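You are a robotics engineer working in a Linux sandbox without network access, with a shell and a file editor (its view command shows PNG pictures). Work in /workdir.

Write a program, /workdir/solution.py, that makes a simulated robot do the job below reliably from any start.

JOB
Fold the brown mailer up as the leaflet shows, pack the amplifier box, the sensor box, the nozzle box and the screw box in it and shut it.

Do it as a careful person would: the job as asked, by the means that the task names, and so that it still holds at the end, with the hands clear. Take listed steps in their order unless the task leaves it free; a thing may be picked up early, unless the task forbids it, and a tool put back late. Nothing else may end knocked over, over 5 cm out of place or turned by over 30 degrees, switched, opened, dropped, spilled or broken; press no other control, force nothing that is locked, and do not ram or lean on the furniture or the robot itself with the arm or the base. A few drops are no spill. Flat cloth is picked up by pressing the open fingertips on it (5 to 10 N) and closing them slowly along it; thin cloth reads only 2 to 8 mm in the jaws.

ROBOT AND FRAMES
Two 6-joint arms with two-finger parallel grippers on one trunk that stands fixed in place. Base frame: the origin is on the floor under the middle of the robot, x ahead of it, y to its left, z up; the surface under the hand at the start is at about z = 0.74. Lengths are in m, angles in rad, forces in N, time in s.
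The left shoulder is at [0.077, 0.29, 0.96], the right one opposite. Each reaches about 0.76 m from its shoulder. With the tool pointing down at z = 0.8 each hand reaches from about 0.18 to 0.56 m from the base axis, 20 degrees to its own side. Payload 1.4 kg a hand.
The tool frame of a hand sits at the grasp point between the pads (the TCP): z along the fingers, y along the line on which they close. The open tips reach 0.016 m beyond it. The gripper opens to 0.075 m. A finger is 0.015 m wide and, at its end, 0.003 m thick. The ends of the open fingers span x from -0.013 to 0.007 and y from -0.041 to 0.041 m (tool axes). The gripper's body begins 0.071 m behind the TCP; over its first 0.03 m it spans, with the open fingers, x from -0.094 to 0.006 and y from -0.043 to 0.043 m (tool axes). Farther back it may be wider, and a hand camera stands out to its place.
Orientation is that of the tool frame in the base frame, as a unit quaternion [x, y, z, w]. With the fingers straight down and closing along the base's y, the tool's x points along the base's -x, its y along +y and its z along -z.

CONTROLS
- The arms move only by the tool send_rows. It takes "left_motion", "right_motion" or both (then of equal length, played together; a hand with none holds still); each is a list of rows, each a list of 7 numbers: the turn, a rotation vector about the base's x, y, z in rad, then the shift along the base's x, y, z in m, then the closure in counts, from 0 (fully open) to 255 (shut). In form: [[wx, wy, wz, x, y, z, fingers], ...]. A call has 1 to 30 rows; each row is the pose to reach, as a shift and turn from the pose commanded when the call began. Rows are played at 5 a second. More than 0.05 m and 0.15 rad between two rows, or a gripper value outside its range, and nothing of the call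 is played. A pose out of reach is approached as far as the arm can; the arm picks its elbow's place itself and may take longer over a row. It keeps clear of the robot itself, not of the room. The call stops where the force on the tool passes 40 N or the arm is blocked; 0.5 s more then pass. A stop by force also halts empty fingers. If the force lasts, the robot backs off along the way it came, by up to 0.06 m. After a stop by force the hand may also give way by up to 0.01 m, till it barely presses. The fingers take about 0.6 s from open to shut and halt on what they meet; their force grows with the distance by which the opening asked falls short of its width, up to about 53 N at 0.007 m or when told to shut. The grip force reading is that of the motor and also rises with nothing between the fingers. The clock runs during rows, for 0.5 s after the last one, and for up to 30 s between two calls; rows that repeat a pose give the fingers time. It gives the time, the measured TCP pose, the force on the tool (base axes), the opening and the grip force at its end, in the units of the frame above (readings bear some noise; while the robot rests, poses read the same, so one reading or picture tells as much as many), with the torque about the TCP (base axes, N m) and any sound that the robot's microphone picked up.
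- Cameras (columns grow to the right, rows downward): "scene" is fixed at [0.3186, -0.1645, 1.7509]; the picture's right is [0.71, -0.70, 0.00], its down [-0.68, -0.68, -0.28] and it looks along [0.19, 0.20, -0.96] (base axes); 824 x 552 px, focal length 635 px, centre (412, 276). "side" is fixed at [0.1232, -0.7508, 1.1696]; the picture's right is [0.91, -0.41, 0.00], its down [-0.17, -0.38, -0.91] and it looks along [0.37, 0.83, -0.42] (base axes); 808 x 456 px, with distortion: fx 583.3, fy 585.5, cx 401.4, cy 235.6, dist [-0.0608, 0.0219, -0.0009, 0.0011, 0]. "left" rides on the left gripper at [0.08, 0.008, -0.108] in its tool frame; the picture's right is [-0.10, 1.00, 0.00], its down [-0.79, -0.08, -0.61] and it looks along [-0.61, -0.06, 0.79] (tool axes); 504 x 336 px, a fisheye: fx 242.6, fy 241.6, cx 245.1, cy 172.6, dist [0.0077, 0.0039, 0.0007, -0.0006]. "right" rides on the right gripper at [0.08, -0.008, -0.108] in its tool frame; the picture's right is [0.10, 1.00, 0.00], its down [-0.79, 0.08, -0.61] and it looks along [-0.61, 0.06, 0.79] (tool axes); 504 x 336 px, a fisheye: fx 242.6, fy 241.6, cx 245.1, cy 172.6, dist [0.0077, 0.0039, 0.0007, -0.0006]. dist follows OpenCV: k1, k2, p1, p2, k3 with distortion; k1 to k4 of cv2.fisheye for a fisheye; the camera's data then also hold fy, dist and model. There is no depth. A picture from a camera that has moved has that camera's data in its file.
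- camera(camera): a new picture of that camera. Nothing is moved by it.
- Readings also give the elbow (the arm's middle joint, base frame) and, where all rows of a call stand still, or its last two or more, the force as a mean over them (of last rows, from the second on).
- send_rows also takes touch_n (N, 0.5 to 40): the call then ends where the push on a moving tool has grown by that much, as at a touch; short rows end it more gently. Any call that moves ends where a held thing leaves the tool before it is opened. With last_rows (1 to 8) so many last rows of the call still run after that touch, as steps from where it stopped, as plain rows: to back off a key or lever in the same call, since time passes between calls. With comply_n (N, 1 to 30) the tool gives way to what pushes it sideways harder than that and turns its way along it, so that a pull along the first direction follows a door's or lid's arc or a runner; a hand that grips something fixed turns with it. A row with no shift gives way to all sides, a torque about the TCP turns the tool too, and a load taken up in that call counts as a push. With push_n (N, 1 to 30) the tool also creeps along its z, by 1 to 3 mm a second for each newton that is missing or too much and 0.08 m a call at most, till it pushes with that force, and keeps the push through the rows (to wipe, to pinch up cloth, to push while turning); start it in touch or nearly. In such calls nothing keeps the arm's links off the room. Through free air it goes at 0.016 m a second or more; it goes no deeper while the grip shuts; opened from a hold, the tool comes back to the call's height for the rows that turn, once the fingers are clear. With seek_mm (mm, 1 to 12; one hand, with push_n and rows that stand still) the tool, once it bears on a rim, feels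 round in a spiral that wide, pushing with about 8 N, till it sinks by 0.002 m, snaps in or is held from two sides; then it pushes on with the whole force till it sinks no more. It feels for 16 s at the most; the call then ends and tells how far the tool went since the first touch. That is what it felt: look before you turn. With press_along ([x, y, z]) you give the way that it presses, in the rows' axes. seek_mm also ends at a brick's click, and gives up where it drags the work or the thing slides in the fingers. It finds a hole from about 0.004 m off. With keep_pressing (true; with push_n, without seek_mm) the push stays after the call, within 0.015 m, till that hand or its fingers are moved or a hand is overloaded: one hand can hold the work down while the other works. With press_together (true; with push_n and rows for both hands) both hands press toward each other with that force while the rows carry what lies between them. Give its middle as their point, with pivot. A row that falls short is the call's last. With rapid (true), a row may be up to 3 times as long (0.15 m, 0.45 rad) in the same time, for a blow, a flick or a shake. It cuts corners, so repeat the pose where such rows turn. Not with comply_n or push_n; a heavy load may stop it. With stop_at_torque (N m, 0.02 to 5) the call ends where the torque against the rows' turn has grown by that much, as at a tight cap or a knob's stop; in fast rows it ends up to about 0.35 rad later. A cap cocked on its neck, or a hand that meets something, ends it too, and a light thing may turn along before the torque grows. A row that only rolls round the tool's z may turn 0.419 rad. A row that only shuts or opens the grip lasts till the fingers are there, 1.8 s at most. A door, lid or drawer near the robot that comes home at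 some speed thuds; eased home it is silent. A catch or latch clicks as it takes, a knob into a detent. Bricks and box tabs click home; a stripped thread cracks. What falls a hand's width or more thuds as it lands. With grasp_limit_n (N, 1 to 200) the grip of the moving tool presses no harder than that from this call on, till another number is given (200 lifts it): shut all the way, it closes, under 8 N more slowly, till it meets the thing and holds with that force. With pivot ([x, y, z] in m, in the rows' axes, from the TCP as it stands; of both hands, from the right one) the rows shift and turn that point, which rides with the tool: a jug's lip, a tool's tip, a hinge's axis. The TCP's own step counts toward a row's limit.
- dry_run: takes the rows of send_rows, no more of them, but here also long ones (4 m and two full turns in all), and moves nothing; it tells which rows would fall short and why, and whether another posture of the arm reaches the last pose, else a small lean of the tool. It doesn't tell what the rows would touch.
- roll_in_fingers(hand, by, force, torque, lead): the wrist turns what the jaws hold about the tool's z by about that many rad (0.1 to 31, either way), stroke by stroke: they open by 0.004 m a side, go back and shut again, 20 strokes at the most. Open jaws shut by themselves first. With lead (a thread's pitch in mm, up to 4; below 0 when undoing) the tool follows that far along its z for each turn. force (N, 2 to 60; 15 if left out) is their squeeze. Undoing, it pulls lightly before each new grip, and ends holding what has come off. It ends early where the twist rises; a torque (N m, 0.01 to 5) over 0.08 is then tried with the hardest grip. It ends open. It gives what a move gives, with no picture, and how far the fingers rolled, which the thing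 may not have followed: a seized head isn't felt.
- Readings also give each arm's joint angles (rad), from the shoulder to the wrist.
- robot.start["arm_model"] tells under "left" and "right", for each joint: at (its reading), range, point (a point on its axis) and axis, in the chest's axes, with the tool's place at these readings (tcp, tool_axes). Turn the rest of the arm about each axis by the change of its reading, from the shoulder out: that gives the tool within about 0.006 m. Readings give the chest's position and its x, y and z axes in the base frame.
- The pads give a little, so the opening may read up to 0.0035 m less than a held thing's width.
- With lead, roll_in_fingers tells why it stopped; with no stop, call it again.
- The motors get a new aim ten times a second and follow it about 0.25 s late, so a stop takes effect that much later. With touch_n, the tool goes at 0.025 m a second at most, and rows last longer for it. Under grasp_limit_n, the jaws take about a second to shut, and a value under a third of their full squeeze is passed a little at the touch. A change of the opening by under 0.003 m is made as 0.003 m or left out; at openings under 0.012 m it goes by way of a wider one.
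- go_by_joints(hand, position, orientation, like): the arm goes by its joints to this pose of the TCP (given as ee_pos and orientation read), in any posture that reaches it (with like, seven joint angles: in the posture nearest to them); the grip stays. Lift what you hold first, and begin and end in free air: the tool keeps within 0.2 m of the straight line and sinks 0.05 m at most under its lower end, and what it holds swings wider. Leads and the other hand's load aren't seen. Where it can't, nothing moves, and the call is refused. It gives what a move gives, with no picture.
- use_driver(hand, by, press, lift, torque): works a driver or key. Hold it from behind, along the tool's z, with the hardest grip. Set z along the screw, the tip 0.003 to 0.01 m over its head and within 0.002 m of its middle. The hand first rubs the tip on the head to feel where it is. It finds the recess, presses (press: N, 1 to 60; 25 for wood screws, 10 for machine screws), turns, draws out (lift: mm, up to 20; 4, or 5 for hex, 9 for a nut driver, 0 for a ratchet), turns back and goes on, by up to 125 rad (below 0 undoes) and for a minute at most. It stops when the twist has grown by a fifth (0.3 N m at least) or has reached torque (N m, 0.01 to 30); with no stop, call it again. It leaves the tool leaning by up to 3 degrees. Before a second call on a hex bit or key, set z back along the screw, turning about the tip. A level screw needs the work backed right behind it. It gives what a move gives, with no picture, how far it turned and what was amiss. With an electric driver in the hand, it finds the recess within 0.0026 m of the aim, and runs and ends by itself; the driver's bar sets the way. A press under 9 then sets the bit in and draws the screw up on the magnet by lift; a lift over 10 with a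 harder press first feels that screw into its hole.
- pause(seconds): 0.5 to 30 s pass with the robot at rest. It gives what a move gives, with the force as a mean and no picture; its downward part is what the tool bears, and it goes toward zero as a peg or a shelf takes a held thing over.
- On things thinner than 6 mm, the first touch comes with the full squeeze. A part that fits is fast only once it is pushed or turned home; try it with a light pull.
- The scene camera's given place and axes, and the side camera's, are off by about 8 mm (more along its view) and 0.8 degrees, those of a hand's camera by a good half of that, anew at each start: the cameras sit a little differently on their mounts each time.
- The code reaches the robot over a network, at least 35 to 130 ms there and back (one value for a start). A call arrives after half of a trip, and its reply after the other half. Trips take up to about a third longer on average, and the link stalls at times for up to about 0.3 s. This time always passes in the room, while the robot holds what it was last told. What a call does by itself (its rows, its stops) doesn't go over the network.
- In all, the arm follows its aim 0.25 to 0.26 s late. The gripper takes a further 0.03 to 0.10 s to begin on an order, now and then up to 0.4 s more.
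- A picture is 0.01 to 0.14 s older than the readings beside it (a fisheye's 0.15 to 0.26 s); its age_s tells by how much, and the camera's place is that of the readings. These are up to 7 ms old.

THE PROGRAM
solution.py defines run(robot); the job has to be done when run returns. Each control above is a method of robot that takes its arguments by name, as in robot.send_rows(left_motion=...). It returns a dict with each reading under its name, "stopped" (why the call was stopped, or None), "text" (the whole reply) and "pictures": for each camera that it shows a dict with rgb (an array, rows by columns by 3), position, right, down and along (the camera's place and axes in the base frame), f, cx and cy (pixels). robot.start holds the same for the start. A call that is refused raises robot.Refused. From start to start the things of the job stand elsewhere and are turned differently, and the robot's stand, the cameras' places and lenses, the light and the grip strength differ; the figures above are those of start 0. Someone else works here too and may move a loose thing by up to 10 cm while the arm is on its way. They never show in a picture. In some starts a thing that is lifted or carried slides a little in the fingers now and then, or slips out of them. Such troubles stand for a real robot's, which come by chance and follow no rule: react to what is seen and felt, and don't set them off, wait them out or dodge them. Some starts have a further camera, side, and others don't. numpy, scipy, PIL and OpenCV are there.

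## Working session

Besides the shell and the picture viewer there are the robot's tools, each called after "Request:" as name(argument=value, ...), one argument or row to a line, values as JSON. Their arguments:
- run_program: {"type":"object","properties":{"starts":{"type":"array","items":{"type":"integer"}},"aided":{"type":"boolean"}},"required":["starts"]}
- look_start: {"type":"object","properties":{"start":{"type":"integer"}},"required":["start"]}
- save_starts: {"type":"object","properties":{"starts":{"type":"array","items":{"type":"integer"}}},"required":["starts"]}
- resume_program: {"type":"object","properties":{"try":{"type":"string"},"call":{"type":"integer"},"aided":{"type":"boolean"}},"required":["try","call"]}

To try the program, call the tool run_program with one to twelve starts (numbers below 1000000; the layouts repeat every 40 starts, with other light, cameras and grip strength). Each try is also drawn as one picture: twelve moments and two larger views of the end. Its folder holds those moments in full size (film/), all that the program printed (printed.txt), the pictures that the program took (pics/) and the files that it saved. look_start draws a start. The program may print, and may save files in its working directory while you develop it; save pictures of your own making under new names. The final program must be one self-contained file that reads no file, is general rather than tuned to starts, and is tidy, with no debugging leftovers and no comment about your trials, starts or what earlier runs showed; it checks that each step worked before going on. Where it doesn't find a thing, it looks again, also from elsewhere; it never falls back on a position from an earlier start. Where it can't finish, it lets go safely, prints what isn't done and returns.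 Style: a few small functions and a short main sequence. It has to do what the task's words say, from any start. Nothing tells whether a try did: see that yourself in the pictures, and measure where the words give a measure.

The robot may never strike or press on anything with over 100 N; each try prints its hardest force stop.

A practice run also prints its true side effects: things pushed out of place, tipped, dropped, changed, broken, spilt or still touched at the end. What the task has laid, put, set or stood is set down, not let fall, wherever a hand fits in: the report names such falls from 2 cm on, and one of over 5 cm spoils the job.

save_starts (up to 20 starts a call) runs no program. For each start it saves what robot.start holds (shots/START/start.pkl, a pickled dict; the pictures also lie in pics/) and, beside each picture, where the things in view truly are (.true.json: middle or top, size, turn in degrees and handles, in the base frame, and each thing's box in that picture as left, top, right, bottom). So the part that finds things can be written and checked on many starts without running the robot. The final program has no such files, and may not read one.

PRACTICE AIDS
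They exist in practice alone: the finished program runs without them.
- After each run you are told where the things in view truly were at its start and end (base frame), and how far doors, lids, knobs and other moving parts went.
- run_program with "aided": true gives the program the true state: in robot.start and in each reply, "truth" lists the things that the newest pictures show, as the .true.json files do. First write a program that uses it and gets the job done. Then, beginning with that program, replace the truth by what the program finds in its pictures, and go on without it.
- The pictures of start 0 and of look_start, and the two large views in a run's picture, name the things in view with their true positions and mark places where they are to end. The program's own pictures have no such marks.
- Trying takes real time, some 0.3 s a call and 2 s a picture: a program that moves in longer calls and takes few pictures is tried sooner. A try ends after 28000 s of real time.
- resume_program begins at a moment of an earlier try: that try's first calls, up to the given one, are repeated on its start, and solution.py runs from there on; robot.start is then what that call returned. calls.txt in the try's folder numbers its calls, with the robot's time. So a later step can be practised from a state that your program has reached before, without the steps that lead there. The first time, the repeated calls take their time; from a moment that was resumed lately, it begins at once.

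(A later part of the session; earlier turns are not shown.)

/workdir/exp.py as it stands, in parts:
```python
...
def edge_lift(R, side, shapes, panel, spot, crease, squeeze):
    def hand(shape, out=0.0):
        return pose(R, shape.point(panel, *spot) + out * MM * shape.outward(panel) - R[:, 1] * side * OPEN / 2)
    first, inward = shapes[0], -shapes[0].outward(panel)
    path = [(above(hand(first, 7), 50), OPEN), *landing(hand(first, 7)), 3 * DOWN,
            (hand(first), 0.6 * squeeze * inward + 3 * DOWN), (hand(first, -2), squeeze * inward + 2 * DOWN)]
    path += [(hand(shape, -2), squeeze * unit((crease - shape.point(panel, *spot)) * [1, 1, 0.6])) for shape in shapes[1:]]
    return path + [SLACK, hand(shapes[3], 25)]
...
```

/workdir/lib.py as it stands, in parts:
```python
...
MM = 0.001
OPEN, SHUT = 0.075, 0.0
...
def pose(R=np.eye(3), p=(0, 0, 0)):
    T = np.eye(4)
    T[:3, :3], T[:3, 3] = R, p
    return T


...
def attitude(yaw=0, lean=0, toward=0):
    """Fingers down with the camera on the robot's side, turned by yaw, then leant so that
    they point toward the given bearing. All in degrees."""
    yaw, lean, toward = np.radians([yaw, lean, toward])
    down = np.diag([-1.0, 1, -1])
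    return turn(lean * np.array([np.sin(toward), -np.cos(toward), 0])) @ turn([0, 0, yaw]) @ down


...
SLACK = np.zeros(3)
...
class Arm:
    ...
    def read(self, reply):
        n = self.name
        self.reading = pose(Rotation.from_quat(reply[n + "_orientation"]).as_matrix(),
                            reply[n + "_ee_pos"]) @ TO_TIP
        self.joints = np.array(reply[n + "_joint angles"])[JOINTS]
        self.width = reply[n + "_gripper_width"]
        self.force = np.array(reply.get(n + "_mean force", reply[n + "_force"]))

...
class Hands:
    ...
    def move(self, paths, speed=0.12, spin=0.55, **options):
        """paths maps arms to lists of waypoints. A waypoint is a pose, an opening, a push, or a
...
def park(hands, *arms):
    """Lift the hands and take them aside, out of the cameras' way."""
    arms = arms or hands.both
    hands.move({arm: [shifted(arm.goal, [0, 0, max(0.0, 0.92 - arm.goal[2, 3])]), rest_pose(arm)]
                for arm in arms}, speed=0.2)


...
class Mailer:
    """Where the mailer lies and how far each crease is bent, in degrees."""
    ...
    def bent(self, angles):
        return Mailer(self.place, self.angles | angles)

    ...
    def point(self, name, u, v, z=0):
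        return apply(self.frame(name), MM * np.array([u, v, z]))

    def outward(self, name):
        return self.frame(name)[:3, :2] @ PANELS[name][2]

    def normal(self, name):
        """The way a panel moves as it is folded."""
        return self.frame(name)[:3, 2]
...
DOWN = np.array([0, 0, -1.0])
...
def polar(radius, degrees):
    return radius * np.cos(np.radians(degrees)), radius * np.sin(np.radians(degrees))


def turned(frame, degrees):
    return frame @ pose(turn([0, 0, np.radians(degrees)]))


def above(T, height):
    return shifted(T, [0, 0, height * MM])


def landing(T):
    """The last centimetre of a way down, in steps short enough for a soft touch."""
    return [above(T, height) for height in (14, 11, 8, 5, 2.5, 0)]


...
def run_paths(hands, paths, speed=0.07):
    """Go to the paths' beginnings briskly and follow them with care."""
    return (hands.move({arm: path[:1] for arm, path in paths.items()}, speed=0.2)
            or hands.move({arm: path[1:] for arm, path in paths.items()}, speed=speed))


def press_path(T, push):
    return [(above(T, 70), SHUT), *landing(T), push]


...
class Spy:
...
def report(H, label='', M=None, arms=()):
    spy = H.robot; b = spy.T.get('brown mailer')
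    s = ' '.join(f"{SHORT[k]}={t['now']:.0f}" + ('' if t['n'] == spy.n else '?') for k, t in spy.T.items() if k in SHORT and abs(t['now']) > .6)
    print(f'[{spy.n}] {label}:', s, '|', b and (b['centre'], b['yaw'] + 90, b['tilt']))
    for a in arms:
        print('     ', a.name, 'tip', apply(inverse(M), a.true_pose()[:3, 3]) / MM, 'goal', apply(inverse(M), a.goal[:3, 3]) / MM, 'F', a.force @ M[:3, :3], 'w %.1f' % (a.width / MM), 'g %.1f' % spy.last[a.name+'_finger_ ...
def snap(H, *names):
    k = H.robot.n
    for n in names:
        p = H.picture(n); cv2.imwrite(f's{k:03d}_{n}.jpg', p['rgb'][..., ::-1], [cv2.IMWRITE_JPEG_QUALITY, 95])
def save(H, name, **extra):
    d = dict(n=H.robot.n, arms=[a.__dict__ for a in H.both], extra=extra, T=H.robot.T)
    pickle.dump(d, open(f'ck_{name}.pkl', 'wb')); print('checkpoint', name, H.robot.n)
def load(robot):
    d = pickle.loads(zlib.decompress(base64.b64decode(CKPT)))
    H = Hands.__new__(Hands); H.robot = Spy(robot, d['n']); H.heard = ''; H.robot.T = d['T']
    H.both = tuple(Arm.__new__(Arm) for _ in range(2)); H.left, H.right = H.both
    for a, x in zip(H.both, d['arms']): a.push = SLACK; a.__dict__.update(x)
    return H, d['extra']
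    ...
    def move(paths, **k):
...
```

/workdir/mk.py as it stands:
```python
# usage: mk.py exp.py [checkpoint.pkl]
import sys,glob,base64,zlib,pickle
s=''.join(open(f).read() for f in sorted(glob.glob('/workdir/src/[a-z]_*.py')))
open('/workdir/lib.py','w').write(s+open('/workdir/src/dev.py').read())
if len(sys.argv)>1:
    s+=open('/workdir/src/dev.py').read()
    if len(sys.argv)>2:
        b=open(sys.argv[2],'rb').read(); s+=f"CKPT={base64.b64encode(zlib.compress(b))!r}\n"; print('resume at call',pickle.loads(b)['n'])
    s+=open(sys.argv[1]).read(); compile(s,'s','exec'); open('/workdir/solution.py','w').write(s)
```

```bash
cd /workdir; ls runs/053_start8/s1[89]* runs/053_start8/s20*; python3 - <<'E'
from PIL import Image
a=Image.open('/workdir/runs/053_start8/s185_right.jpg').resize((1008,672),Image.LANCZOS)
b=Image.open('/workdir/runs/053_start8/s185_side.jpg').crop((280,130,560,340)).resize((896,672),Image.LANCZOS)
W=Image.new('RGB',(1904,672)); W.paste(a,(0,0)); W.paste(b,(1008,0)); W.save('/workdir/v/m.png')
E
```

```text
runs/053_start8/s181_right.jpg
runs/053_start8/s181_scene.jpg
runs/053_start8/s181_side.jpg
runs/053_start8/s185_right.jpg
runs/053_start8/s185_scene.jpg
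runs/053_start8/s185_side.jpg
runs/053_start8/s190_left.jpg
runs/053_start8/s190_scene.jpg
runs/053_start8/s190_side.jpg
runs/053_start8/s194_left.jpg
runs/053_start8/s194_scene.jpg
runs/053_start8/s194_side.jpg
runs/053_start8/s198_left.jpg
runs/053_start8/s198_scene.jpg
runs/053_start8/s198_side.jpg
runs/053_start8/s202_left.jpg
runs/053_start8/s202_scene.jpg
runs/053_start8/s202_side.jpg
runs/053_start8/s207_scene.jpg
runs/053_start8/s207_side.jpg
```

View /workdir/v/m.png

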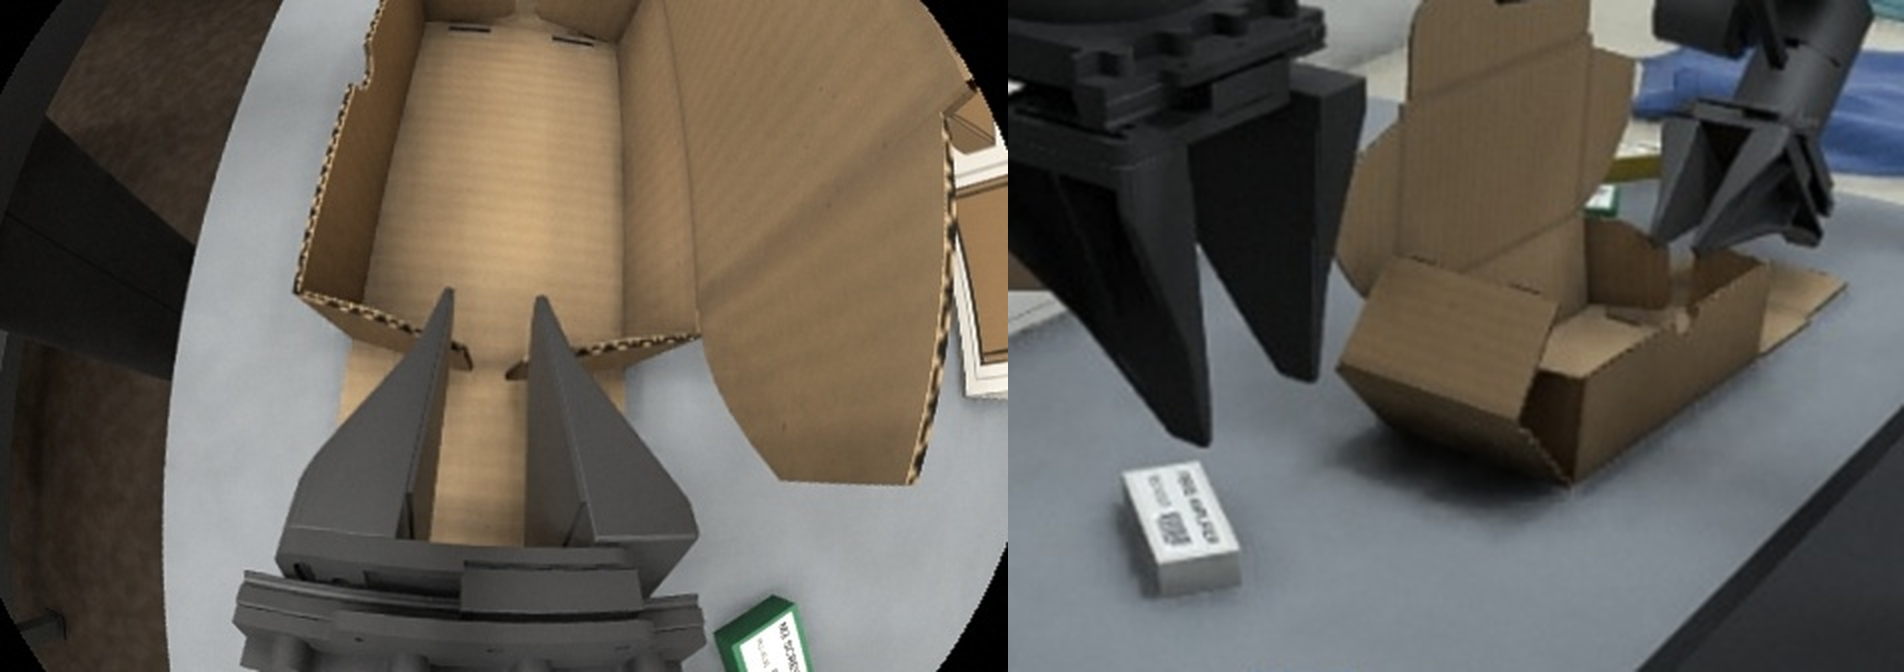

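```bash
cd /workdir; cat side.py > exp.py; cat >> exp.py <<'E'
def run(robot):
    H,X=load(robot); L,R=H.both; cam=X['cam']; m=Mailer(X['M'])
    lid,fr=R,L; W=turned(m.place,-90*lid.side); v=0
    att=lambda a,lean: W[:3,:3]@attitude(0,lean,-90*a.side)
    u=m.place[:3,0]
    run_paths(H,{fr:press_path(pose(att(fr,58),m.point('floor',-25,v,4)),15*DOWN+5*u)})
    shapes=[m.bent({'back':min(a*.3,5),'lid':a-min(a*.3,5),'flap':min(a*.3,7)}) for a in [0,3,7,12,18,24,30,36]]
    hinge=m.point('back',54,v,1.5)
    P=edge_lift(att(lid,7),lid.side,shapes,'flap',(270,0),hinge,10.5)
    run_paths(H,{lid:P[:10]}); H.move({lid:P[10:]},speed=.1); snap(H,'right'); report(H,'released',W)
    def st(phi,r,lean,F,mu=0):
        c,s=polar(1,phi); return pose(att(lid,lean),hinge+r*MM*(c*u-s*DOWN)),F*(-s*u-c*DOWN-mu*(c*u-s*DOWN))
    H.move({lid:[(st(12,270,50,0)[0],SHUT),st(2,250,60,0),st(.5,235,60,0),st(.5,195,60,0)]},speed=.1); 
    H.move({lid:[st(a,195,60,1.5) for a in (10,20,30,45,60)]},speed=.12); 
    H.move({lid:[st(68,170,60,2,.5),st(75,130,60,2.5,.5),st(80,95,60,3.5,.5),st(84,65,60,5,.5),st(88,50,60,7,.5),st(100,50,55,8),st(115,50,45,8,.2),st(132,50,30,8,.45)]},speed=.12); snap(H,'side'); report(H,'132',W,[R])
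    save(H,'132',M=m.place,cam=cam)
    H.move({fr:[SLACK,fr.goal@pose(p=[0,0,-.04]),fr.goal@pose(p=[0,0,-.2])]}); snap(H,'side'); report(H,'left',W,[R])
    for S in ([st(140,50,25,10,.45),st(148,50,20,13,.4)],[st(156,50,18,16,.3)],[st(164,50,15,19,.2)]):
        H.move({lid:S},speed=.05); snap(H,'side'); report(H,'flat',W,[R])
    H.move({lid:[st(150,50,22,3),st(130,50,35,0),st(105,60,45,0),st(80,90,55,0),st(55,130,55,0)]},speed=.12); park(H); snap(H,'side','scene'); report(H,'done',W)
    save(H,'B',M=m.place,cam=cam)
E
python3 mk.py exp.py runs/036_start8/ck_A.pkl
```

```text
resume at call 63
```

Request:
resume_program(
  try="036_start8",
  call=63,
  aided=true,
)

```text
start 8: the program ran to its end; ended at 137 s after 22 calls; force stops 1, the hardest at 40 N; side effects: none; picture: runs/054_start8/film.png
truly, at the start (base frame, m): brown mailer middle [0.401, 0.007, 0.741], turned -88.0 degrees; amplifier box middle [0.462, 0.265, 0.749], turned 133.0 degrees; brown mailer inside top [0.405, 0.007, 0.743], turned -88.0 degrees; sensor box middle [0.324, 0.325, 0.749], turned 123.0 degrees; nozzle box middle [0.532, -0.334, 0.749], turned -128.0 degrees; screw box middle [0.513, -0.239, 0.749], turned -66.0 degrees; brown mailer left front ear middle [0.315, 0.118, 0.741], turned to -0.0 degrees (shut 90.0, open 0.0); brown mailer left wall top middle [0.396, 0.162, 0.741], turned to 0.0 degrees (shut 90.0, open 0.0); brown mailer left inner wall middle [0.395, 0.194, 0.741], turned to 0.0 degrees (shut 90.0, open 0.0); brown mailer left outer wall middle [0.397, 0.13, 0.741], turned to -0.0 degrees (shut 90.0, open 0.0); brown mailer front wall middle [0.318, 0.005, 0.741], turned to 0.0 degrees (shut 90.0, open 0.0); brown mailer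 left back ear middle [0.479, 0.123, 0.741], turned to 0.0 degrees (shut 90.0, open 0.0); brown mailer back wall middle [0.484, 0.01, 0.741], turned to -0.0 degrees (shut 90.0, open 0.0); blue t-shirt middle [0.478, -0.602, 0.73], its own corners (two of the hem, then the upper outer ends) [[0.555, -0.418, 0.722], [0.627, -0.493, 0.722], [0.454, -0.602, 0.733], [0.508, -0.618, 0.729]], the middle of its top edge [0.684, -0.715, 0.732], 29% lying open; brown mailer right front ear middle [0.322, -0.109, 0.741], turned to -0.0 degrees (shut 90.0, open 0.0); brown mailer left lid wing middle [0.562, 0.115, 0.741], turned to 0.0 degrees (shut 90.0, open 0.0)
truly, at the end (base frame, m): brown mailer middle [0.432, 0.069, 0.742], turned 179.0 degrees; amplifier box middle [0.468, 0.269, 0.749], turned 144.0 degrees; brown mailer inside top [0.432, 0.065, 0.743], turned 179.0 degrees; sensor box middle [0.324, 0.325, 0.749], turned 123.0 degrees; nozzle box middle [0.532, -0.334, 0.749], turned -128.0 degrees; screw box middle [0.513, -0.239, 0.749], turned -66.0 degrees; brown mailer lid middle [0.429, -0.095, 0.747], turned to 5.9 degrees (shut 90.0, open 0.0); brown mailer tuck flap middle [0.427, -0.173, 0.755], turned to 0.2 degrees (shut 90.0, open 0.0); brown mailer back wall middle [0.431, -0.014, 0.741], turned to 0.0 degrees (shut 90.0, open 0.0); brown mailer right lid wing middle [0.326, -0.094, 0.747], turned to 0.1 degrees (shut 90.0, open 0.0); brown mailer left lid wing middle [0.532, -0.098, 0.747], turned to 0.1 degrees (shut 90.0, open 0.0); brown mailer right back ear middle [0.317, -0.011, 0.742], turned to 0.3 degrees (shut 90.0, open 0.0); brown mailer left back ear middle [0.544, -0.015, 0.742], turned to 0.1 degrees (shut 90.0, open 0.0); brown mailer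 front wall middle [0.434, 0.151, 0.742], turned to 0.3 degrees (shut 90.0, open 0.0); brown mailer left front ear middle [0.548, 0.148, 0.742], turned to 0.1 degrees (shut 90.0, open 0.0); brown mailer right outer wall middle [0.31, 0.071, 0.742], turned to 0.2 degrees (shut 90.0, open 0.0)
truly, parts that move: brown mailer left front ear turns from 90 (shut) to 0 (open) degrees: -0 at the start, -0 to 0.1 on the way, 0.1 at the end; brown mailer left wall top turns from 90 (shut) to 0 (open) degrees: 0 at the start, -0.2 to 0 on the way, -0.2 at the end; brown mailer left inner wall turns from 90 (shut) to 0 (open) degrees: 0 at the start, 0 to 0 on the way, 0 at the end; brown mailer left outer wall turns from 90 (shut) to 0 (open) degrees: -0 at the start, -0 to 0.2 on the way, 0.2 at the end; brown mailer front wall turns from 90 (shut) to 0 (open) degrees: 0 at the start, 0 to 0.3 on the way, 0.3 at the end; brown mailer left back ear turns from 90 (shut) to 0 (open) degrees: 0 at the start, 0 to 0.1 on the way, 0.1 at the end; brown mailer back wall turns from 90 (shut) to 0 (open) degrees: -0 at the start, -0 to -0 on the way, 0 at the end; brown mailer right front ear turns from 90 (shut) to 0 (open) degrees: -0 at the start, -0 to 0.4 on the way, 0.4 at the end
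[69] released: lid=4 | ([0.432, 0.061, 0.741], 269.0, 0)
  STOP 70 send_rows stopped in row 13 (right hand): the force on the tool passed its limit at 40 N (the readings are from after the stop); the commanded pose is now the measured one
  TXT 70 ['stopped in row 13 (right hand): the force on the tool passed its limit at 40 N (the readings are from after the stop); the commanded pose is now the measured one']
[73] 132: lid=6 | ([0.432, 0.065, 0.742], 269.0, 0)
      right tip [-13.5 -30.8   4.4] goal [  0.  -20.5  38.7] F [-5.7 -3.7  1.2] w 0.0 g 0.0 rot 3.8
checkpoint 132 73
[75] left: lid=6 | ([0.432, 0.065, 0.742], 269.0, 0)
      right tip [-12.9 -30.4   4.9] goal [  0.  -20.5  38.7] F [-5.6 -2.3  2.4] w 0.0 g 0.1 rot 3.7
[77] flat: lid=6 | ([0.432, 0.065, 0.741], 269.0, 0)
      right tip [-14.7 -31.7  -1. ] goal [  0.  -11.6  28. ] F [-8.6 -8.4 12. ] w 0.0 g 0.1 rot 5.4
[79] flat: lid=6 | ([0.432, 0.065, 0.741], 269.0, 0)
      right tip [-14.3 -31.5  -0.9] goal [ 0.  -8.3 21.8] F [-5.  -7.2 15.1] w 0.0 g 0.1 rot 5.8
[81] flat: lid=6 | ([0.432, 0.065, 0.741], 269.0, 0)
      right tip [-14.9 -32.3  -3. ] goal [-0.  -5.9 15.3] F [ 0.8 -3.9 20.9] w 0.0 g 0.0 rot 6.4
  TXT 83 ['left hand out of reach, approached as far as the arm can: row 2 (row 2: joint 4 at its end (1 is at the shoulder); short by 0.023 m and 0.017 rad)']
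[85] done: lid=6 | ([0.432, 0.069, 0.742], 269.0, 0)
checkpoint B 85
```

```bash
cd /workdir; python3 - <<'E'
s=open('exp.py').read()
s=s.replace("H.move({lid:[(st(12,270,50,0)[0],SHUT),st(2,250,60,0),st(.5,235,60,0),st(.5,195,60,0)]},speed=.1); ",
"T=st(.3,240,60,0)[0]; H.move({lid:[(above(T,45),SHUT),above(T,22),*landing(T),st(.3,195,60,0)]},speed=.08); snap(H,'right'); report(H,'under',W,[R])")
s=s.replace("for a in [0,3,7,12,18,24,30,36]]","for a in [0,3,7,12,18,24,30,36,40]]")
s=s.replace("H.move({lid:P[10:]},speed=.1); snap","H.move({lid:P[10:-2]},speed=.1); snap(H,'right'); report(H,'lifted',W,[R]); H.move({lid:P[-2:]},speed=.1); snap")
s=s.replace("fr.goal@pose(p=[0,0,-.2])]})","fr.goal@pose(p=[0,0,-.17])]})")
open('exp.py','w').write(s)
E
python3 mk.py exp.py runs/036_start8/ck_A.pkl
```

```text
resume at call 63
```

Request:
resume_program(
  try="036_start8",
  call=63,
  aided=true,
)

```text
start 8: the program ran to its end; ended at 142 s after 25 calls; force stops 0; side effects: none; picture: runs/055_start8/film.png
truly, at the start (base frame, m): brown mailer middle [0.401, 0.007, 0.741], turned -88.0 degrees; amplifier box middle [0.462, 0.265, 0.749], turned 133.0 degrees; brown mailer inside top [0.405, 0.007, 0.743], turned -88.0 degrees; sensor box middle [0.324, 0.325, 0.749], turned 123.0 degrees; nozzle box middle [0.532, -0.334, 0.749], turned -128.0 degrees; screw box middle [0.513, -0.239, 0.749], turned -66.0 degrees; brown mailer left front ear middle [0.315, 0.118, 0.741], turned to -0.0 degrees (shut 90.0, open 0.0); brown mailer left wall top middle [0.396, 0.162, 0.741], turned to 0.0 degrees (shut 90.0, open 0.0); brown mailer left inner wall middle [0.395, 0.194, 0.741], turned to 0.0 degrees (shut 90.0, open 0.0); brown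 mailer left outer wall middle [0.397, 0.13, 0.741], turned to -0.0 degrees (shut 90.0, open 0.0); brown mailer front wall middle [0.318, 0.005, 0.741], turned to 0.0 degrees (shut 90.0, open 0.0); brown mailer left back ear middle [0.479, 0.123, 0.741], turned to 0.0 degrees (shut 90.0, open 0.0); brown mailer back wall middle [0.484, 0.01, 0.741], turned to -0.0 degrees (shut 90.0, open 0.0); blue t-shirt middle [0.478, -0.602, 0.73], its own corners (two of the hem, then the upper outer ends) [[0.555, -0.418, 0.722], [0.627, -0.493, 0.722], [0.454, -0.602, 0.733], [0.508, -0.618, 0.729]], the middle of its top edge [0.684, -0.715, 0.732], 29% lying open; brown mailer right front ear middle [0.322, -0.109, 0.741], turned to -0.0 degrees (shut 90.0, open 0.0); brown mailer left lid wing middle [0.562, 0.115, 0.741], turned to 0.0 degrees (shut 90.0, open 0.0)
truly, at the end (base frame, m): brown mailer middle [0.431, 0.04, 0.741], turned 177.0 degrees; amplifier box middle [0.468, 0.269, 0.749], turned 144.0 degrees; brown mailer inside top [0.43, 0.036, 0.743], turned 177.0 degrees; sensor box middle [0.324, 0.325, 0.749], turned 123.0 degrees; nozzle box middle [0.533, -0.334, 0.749], turned -128.0 degrees; screw box middle [0.515, -0.231, 0.749], turned -66.0 degrees; blue t-shirt middle [0.478, -0.602, 0.73], its own corners (two of the hem, then the upper outer ends) [[0.555, -0.418, 0.722], [0.627, -0.493, 0.722], [0.454, -0.602, 0.733], [0.508, -0.618, 0.729]], the middle of its top edge [0.684, -0.715, 0.732], 29% lying open; brown mailer right front ear middle [0.321, 0.127, 0.742], turned to 0.1 degrees (shut 90.0, open 0.0); brown mailer front wall middle [0.435, 0.122, 0.742], turned to 0.1 degrees (shut 90.0, open 0.0); brown mailer right lid wing middle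 [0.324, -0.033, 0.82], turned to -1.3 degrees (shut 90.0, open 0.0); spare lead coupler middle [0.238, 0.848, 0.807], turned 0.0 degrees; brown mailer right inner wall middle [0.244, 0.048, 0.742], turned to 0.0 degrees (shut 90.0, open 0.0); brown mailer right wall top middle [0.276, 0.047, 0.742], turned to 0.0 degrees (shut 90.0, open 0.0)
truly, parts that move: brown mailer left front ear turns from 90 (shut) to 0 (open) degrees: -0 at the start, -0 to 0.1 on the way, 0.1 at the end; brown mailer left wall top turns from 90 (shut) to 0 (open) degrees: 0 at the start, -0.1 to 0 on the way, -0.1 at the end; brown mailer left inner wall turns from 90 (shut) to 0 (open) degrees: 0 at the start, 0 to 0 on the way, 0 at the end; brown mailer left outer wall turns from 90 (shut) to 0 (open) degrees: -0 at the start, -0 to 0.1 on the way, 0.1 at the end; brown mailer front wall turns from 90 (shut) to 0 (open) degrees: 0 at the start, 0 to 0.1 on the way, 0.1 at the end; brown mailer left back ear turns from 90 (shut) to 0 (open) degrees: 0 at the start, 0 to 0.1 on the way, 0.1 at the end; brown mailer back wall turns from 90 (shut) to 0 (open) degrees: -0 at the start, -0 to 69.9 on the way, 33.6 at the end; brown mailer right front ear turns from 90 (shut) to 0 (open) degrees: -0 at the start, -0 to 0.1 on the way, 0.1 at the end
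[69] lifted: lid=42 flap=7 | ([0.432, 0.058, 0.741], 269.0, 0)
      right tip [  -2.8 -182.6  112.9] goal [   0.  -190.9  114.9] F [-0.2 -6.5  0.8] w 75.0 g 2.4 rot 0.4
[71] released: lid=13 flap=1 | ([0.432, 0.058, 0.741], 269.0, 0)
[73] under: lid=13 flap=1 | ([0.432, 0.058, 0.741], 269.0, 0)
      right tip [  -1.9 -249.     0.1] goal [   0.  -249.     2.5] F [ 3.5 -3.1 -1.6] w 0.0 g 37.4 rot 0.4
[76] 132: B=40 Lw=-4 lid=138 Rw=-4 | ([0.432, 0.058, 0.741], 269.0, 0)
      right tip [ -3.  -10.   40.3] goal [  0.  -20.5  38.7] F [-2.7 -2.1  5.6] w 0.0 g 37.2 rot 2.3
checkpoint 132 76
[78] left: B=40 Lw=-8 lid=139 Rw=-8 flap=-1 | ([0.432, 0.058, 0.741], 269.0, 0)
      right tip [ -3.1 -10.   39.1] goal [  0.  -20.5  38.7] F [-3.7 -4.1  7.6] w 0.0 g 37.5 rot 2.2
[80] flat: B=62 Lw=-8 lid=139 Rw=-8 flap=-9 | ([0.431, 0.057, 0.741], 269.0, 0)
      right tip [-2.2 -1.6 19. ] goal [  0.  -11.6  28. ] F [-7.3 -4.5 11.9] w 0.0 g 37.3 rot 1.6
[82] flat: B=65 Lw=-9 lid=140 Rw=-9 flap=-18 | ([0.431, 0.057, 0.741], 269.0, 0)
      right tip [-4.6  0.4 13.3] goal [ 0.  -8.3 21.8] F [-6.1 -4.7 14.5] w 0.0 g 36.9 rot 1.9
[84] flat: B=70 Lw=-10 lid=140 Rw=-10 flap=-30 | ([0.431, 0.057, 0.741], 269.0, 0)
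      right tip [-5.2  5.4  5.5] goal [-0.  -5.9 15.3] F [-5.  -3.8 17.1] w 0.0 g 37.4 rot 2.3
[88] done: B=34? Lw=-1? lid=85? Rw=-1 flap=-12? | ([0.431, 0.04, 0.741], 267.0, 0)
checkpoint B 88
```

```bash
cd /workdir
cat side.py > exp.py; cat >> exp.py <<'E'
def run(robot):
    H,X=load(robot); L,R=H.both; cam=X['cam']; m=Mailer(X['M'])
    lid,fr=R,L; W=turned(m.place,-90*lid.side); v=0
    att=lambda a,lean: W[:3,:3]@attitude(0,lean,-90*a.side)
    u=m.place[:3,0]
    run_paths(H,{fr:press_path(pose(att(fr,58),m.point('floor',0,v,4)),15*DOWN+5*u)})
    shapes=[m.bent({'back':min(a*.3,5),'lid':a-min(a*.3,5),'flap':min(a*.3,7)}) for a in [0,3,7,12,18,24,30,36,40]]
    hinge=m.point('back',54,v,1.5)
    P=edge_lift(att(lid,7),lid.side,shapes,'flap',(270,0),hinge,10.5)
    run_paths(H,{lid:P[:10]}); H.move({lid:P[10:]},speed=.1); snap(H,'right'); report(H,'released',W)
    Rr=att(lid,60); up=-lid.side*Rr[:,1]
    jaw=lambda uu: pose(Rr,m.point('floor',uu,0,2)+up*.0275)
    H.move({lid:[(above(jaw(294),45),.055),above(jaw(294),22),*landing(jaw(294)),jaw(242)],fr:[15*DOWN]},speed=.08); snap(H,'side'); report(H,'under',W,[R])
    def swing(b,l,f=1):
        s=m.bent({'back':b,'lid':l}); return pose(att(lid,90-b-l),s.point('flap',237,0,1.5)),f*(3*s.normal('flap')+2*s.outward('flap'))
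    H.move({lid:[(swing(0,28,0)[0],.015),SHUT,swing(0,28,0)]},speed=.08); snap(H,'side'); report(H,'pinched',W,[R])
    H.move({lid:[swing(15,20),swing(30,12),swing(50,5)]},speed=.1); snap(H,'side'); report(H,'50',W,[R])
    H.move({lid:[swing(75,0),swing(100,-3)]},speed=.1); snap(H,'side'); report(H,'100',W,[L,R])
    H.move({lid:[swing(75,0,0),swing(55,2,0),.05,swing(55,2,0)[0]@pose(p=[0,0,-.07])]},speed=.1); snap(H,'side'); report(H,'let go',W)
    def st(phi,r,lean,F,mu=0):
        c,s=polar(1,phi); return pose(att(lid,lean),hinge+r*MM*(c*u-s*DOWN)),F*(-s*u-c*DOWN-mu*(c*u-s*DOWN))
    H.move({lid:[(st(35,250,50,0)[0],SHUT),st(15,170,60,0),st(30,55,60,0)],fr:[15*DOWN+4*u]},speed=.15)
    H.move({lid:[st(50,50,60,2),st(70,50,60,5),st(88,50,58,7),st(100,50,52,8),st(115,50,42,8,.2),st(132,50,30,8,.45)]},speed=.12); snap(H,'side'); report(H,'132',W,[R])
    save(H,'132',M=m.place,cam=cam)
    H.move({fr:[SLACK,fr.goal@pose(p=[0,0,-.04]),fr.goal@pose(p=[0,0,-.19])]}); snap(H,'side'); report(H,'left',W,[R])
    for S in ([st(140,50,25,10,.45),st(148,50,20,13,.4)],[st(156,50,18,16,.3)],[st(164,50,15,19,.2)]):
        H.move({lid:S},speed=.05); snap(H,'side'); report(H,'flat',W,[R])
    H.move({lid:[st(150,50,22,3),st(130,50,35,0),st(105,60,45,0),st(80,90,55,0),st(55,130,55,0)]},speed=.12); park(H); snap(H,'side','scene'); report(H,'done',W)
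    save(H,'B',M=m.place,cam=cam)
E
python3 mk.py exp.py runs/036_start8/ck_A.pkl
```

```text
resume at call 63
```

Request:
resume_program(
  try="036_start8",
  call=63,
  aided=true,
)

```text
start 8: the program ran to its end; ended at 150 s after 31 calls; force stops 1, the hardest at 40 N; side effects: none; picture: runs/056_start8/film.png
truly, at the start (base frame, m): brown mailer middle [0.401, 0.007, 0.741], turned -88.0 degrees; amplifier box middle [0.462, 0.265, 0.749], turned 133.0 degrees; brown mailer inside top [0.405, 0.007, 0.743], turned -88.0 degrees; sensor box middle [0.324, 0.325, 0.749], turned 123.0 degrees; nozzle box middle [0.532, -0.334, 0.749], turned -128.0 degrees; screw box middle [0.513, -0.239, 0.749], turned -66.0 degrees; brown mailer left front ear middle [0.315, 0.118, 0.741], turned to -0.0 degrees (shut 90.0, open 0.0); brown mailer left wall top middle [0.396, 0.162, 0.741], turned to 0.0 degrees (shut 90.0, open 0.0); brown mailer left inner wall middle [0.395, 0.194, 0.741], turned to 0.0 degrees (shut 90.0, open 0.0); brown mailer left outer wall middle [0.397, 0.13, 0.741], turned to -0.0 degrees (shut 90.0, open 0.0); brown mailer front wall middle [0.318, 0.005, 0.741], turned to 0.0 degrees (shut 90.0, open 0.0); brown mailer left back ear middle [0.479, 0.123, 0.741], turned to 0.0 degrees (shut 90.0, open 0.0); brown mailer back wall middle [0.484, 0.01, 0.741], turned to -0.0 degrees (shut 90.0, open 0.0); blue t-shirt middle [0.478, -0.602, 0.73], its own corners (two of the hem, then the upper outer ends) [[0.555, -0.418, 0.722], [0.627, -0.493, 0.722], [0.454, -0.602, 0.733], [0.508, -0.618, 0.729]], the middle of its top edge [0.684, -0.715, 0.732], 29% lying open; brown mailer right front ear middle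 [0.322, -0.109, 0.741], turned to -0.0 degrees (shut 90.0, open 0.0); brown mailer left lid wing middle [0.562, 0.115, 0.741], turned to 0.0 degrees (shut 90.0, open 0.0)
truly, at the end (base frame, m): brown mailer middle [0.403, 0.16, 0.741], turned -176.0 degrees; amplifier box middle [0.465, 0.299, 0.749], turned 173.0 degrees; brown mailer inside top [0.403, 0.156, 0.743], turned -176.0 degrees; sensor box middle [0.324, 0.325, 0.749], turned 123.0 degrees; nozzle box middle [0.532, -0.334, 0.749], turned -128.0 degrees; screw box middle [0.513, -0.239, 0.749], turned -66.0 degrees; brown mailer right front ear middle [0.284, 0.234, 0.742], turned to 1.1 degrees (shut 90.0, open 0.0); brown mailer front wall middle [0.397, 0.243, 0.742], turned to 1.0 degrees (shut 90.0, open 0.0); brown mailer right outer wall middle [0.281, 0.152, 0.742], turned to 0.0 degrees (shut 90.0, open 0.0); brown mailer right wall top middle [0.249, 0.149, 0.742], turned to 0.6 degrees (shut 90.0, open 0.0); brown mailer right inner wall middle [0.217, 0.147, 0.742], turned to -0.0 degrees (shut 90.0, open 0.0); blue t-shirt middle [0.478, -0.602, 0.73], its own corners (two of the hem, then the upper outer ends) [[0.555, -0.418, 0.722], [0.627, -0.493, 0.722], [0.454, -0.602, 0.733], [0.508, -0.618, 0.729]], the middle of its top edge [0.684, -0.715, 0.732], 29% lying open; brown mailer left front ear middle [0.51, 0.25, 0.742], turned to 1.1 degrees (shut 90.0, open 0.0); brown mailer right back ear middle [0.295, 0.079, 0.761], turned to -0.4 degrees (shut 90.0, open 0.0); brown mailer right lid wing middle [0.309, 0.033, 0.83], turned to 0.1 degrees (shut 90.0, open 0.0); brown mailer back wall middle [0.408, 0.086, 0.763], turned to 46.3 degrees (shut 90.0, open 0.0)
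truly, parts that move: brown mailer left front ear turns from 90 (shut) to 0 (open) degrees: -0 at the start, -0 to 1.3 on the way, 1.1 at the end; brown mailer left wall top turns from 90 (shut) to 0 (open) degrees: 0 at the start, -0.1 to 1.2 on the way, 1 at the end; brown mailer left inner wall turns from 90 (shut) to 0 (open) degrees: 0 at the start, 0 to 0 on the way, 0 at the end; brown mailer left outer wall turns from 90 (shut) to 0 (open) degrees: -0 at the start, -0.1 to 0.4 on the way, 0 at the end; brown mailer front wall turns from 90 (shut) to 0 (open) degrees: 0 at the start, 0 to 4.9 on the way, 1 at the end; brown mailer left back ear turns from 90 (shut) to 0 (open) degrees: 0 at the start, 0 to 1.3 on the way, 1.3 at the end; brown mailer back wall turns from 90 (shut) to 0 (open) degrees: -0 at the start, -0 to 85.9 on the way, 46.3 at the end; brown mailer right front ear turns from 90 (shut) to 0 (open) degrees: -0 at the start, -0 to 1.1 on the way, 1.1 at the end
[69] released: lid=9 | ([0.432, 0.059, 0.741], 269.0, 0)
  STOP 70 send_rows stopped in row 21 (right hand): the force on the tool passed its limit at 40 N (the readings are from after the stop); the commanded pose is now the measured one
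  TXT 70 ['stopped in row 21 (right hand): the force on the tool passed its limit at 40 N (the readings are from after the stop); the commanded pose is now the measured one']
[71] under: lid=9 | ([0.432, 0.059, 0.741], 269.0, 0)
      right tip [  -1.  -247.8   22.9] goal [  -1.  -247.8   22.9] F [-1.2 -0.5 -0.5] w 54.6 g 0.0 rot 0.0
[73] pinched: B=3 lid=19 flap=5 | ([0.432, 0.07, 0.742], 269.0, 1)
      right tip [  -1.8 -223.5   58. ] goal [   0.  -222.4   60.2] F [ 5.1 -3.4 -3.2] w 2.1 g 50.7 rot 0.3
[75] 50: F=5 B=24 lid=30 flap=-4 | ([0.431, 0.069, 0.746], 269.0, 5)
      right tip [  -0.9 -162.8  151.8] goal [  -0.  -163.   148.3] F [-4.6 -1.8 -6. ] w 2.1 g 51.5 rot 0.3
[77] 100: F=1 B=67 Ro=3 lid=31 flap=-9 | ([0.431, 0.086, 0.747], 269.0, 3)
      left tip [-2.9 -1.9  5.1] goal [-3.  -1.9  5. ] F [-0.5  0.8  2.1] w 0.0 g 40.0 rot 0.1
      right tip [ -8.9 -34.4 190.3] goal [ -0.  -28.7 182.7] F [ -7.4 -10.8  -2.7] w 2.1 g 51.4 rot 13.9
[79] let go: Lfe=1 Lt=1 F=1 Lbe=1 B=27 lid=14 flap=1 | ([0.412, 0.092, 0.741], -86.0, 0)
[82] 132: Lfe=1? Lt=1 F=1 Lbe=1 B=82 lid=12 flap=1? | ([0.412, 0.092, 0.741], -86.0, 0)
      right tip [ -5.7 -23.1  22.2] goal [  0.  -20.5  38.7] F [-7.8 -6.   2.4] w 0.0 g 37.9 rot 2.5
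checkpoint 132 82
[84] left: Lfe=1 Lt=1? F=1 Lbe=1 B=58 lid=15 flap=1 | ([0.41, 0.129, 0.742], -87.0, 1)
      right tip [ -6.8 -25.6  17.9] goal [  0.  -20.5  38.7] F [-4.4 -3.6  3.2] w 0.0 g 37.8 rot 3.4
[86] flat: Lfe=1 Lt=1? F=1 Lbe=1 B=57 lid=16 flap=1 | ([0.406, 0.149, 0.742], -87.0, 1)
      right tip [-16.6 -30.7  -3. ] goal [  0.  -11.6  28. ] F [-8.3 -8.1  8.3] w 0.0 g 38.0 rot 5.9
[88] flat: Lfe=1 Lt=1? F=1 Lbe=1 B=58 lid=16 flap=1 | ([0.406, 0.153, 0.742], -87.0, 0)
      right tip [-16.8 -30.7  -3.9] goal [ 0.  -8.3 21.8] F [-4.3 -7.  15.4] w 0.0 g 37.8 rot 6.1
[90] flat: Lfe=1 Lt=1? F=1 Lbe=1 B=56 lid=16 flap=1 | ([0.403, 0.156, 0.741], -87.0, 0)
      right tip [-17.1 -30.5  -4.5] goal [-0.  -5.9 15.3] F [-6.7 -9.1 17.5] w 0.0 g 38.3 rot 6.5
[94] done: Lfe=1 Lt=1? F=1 Lbe=1? B=46 Rfe=1 lid=14? flap=1? | ([0.403, 0.16, 0.741], -86.0, 0)
checkpoint B 94
```

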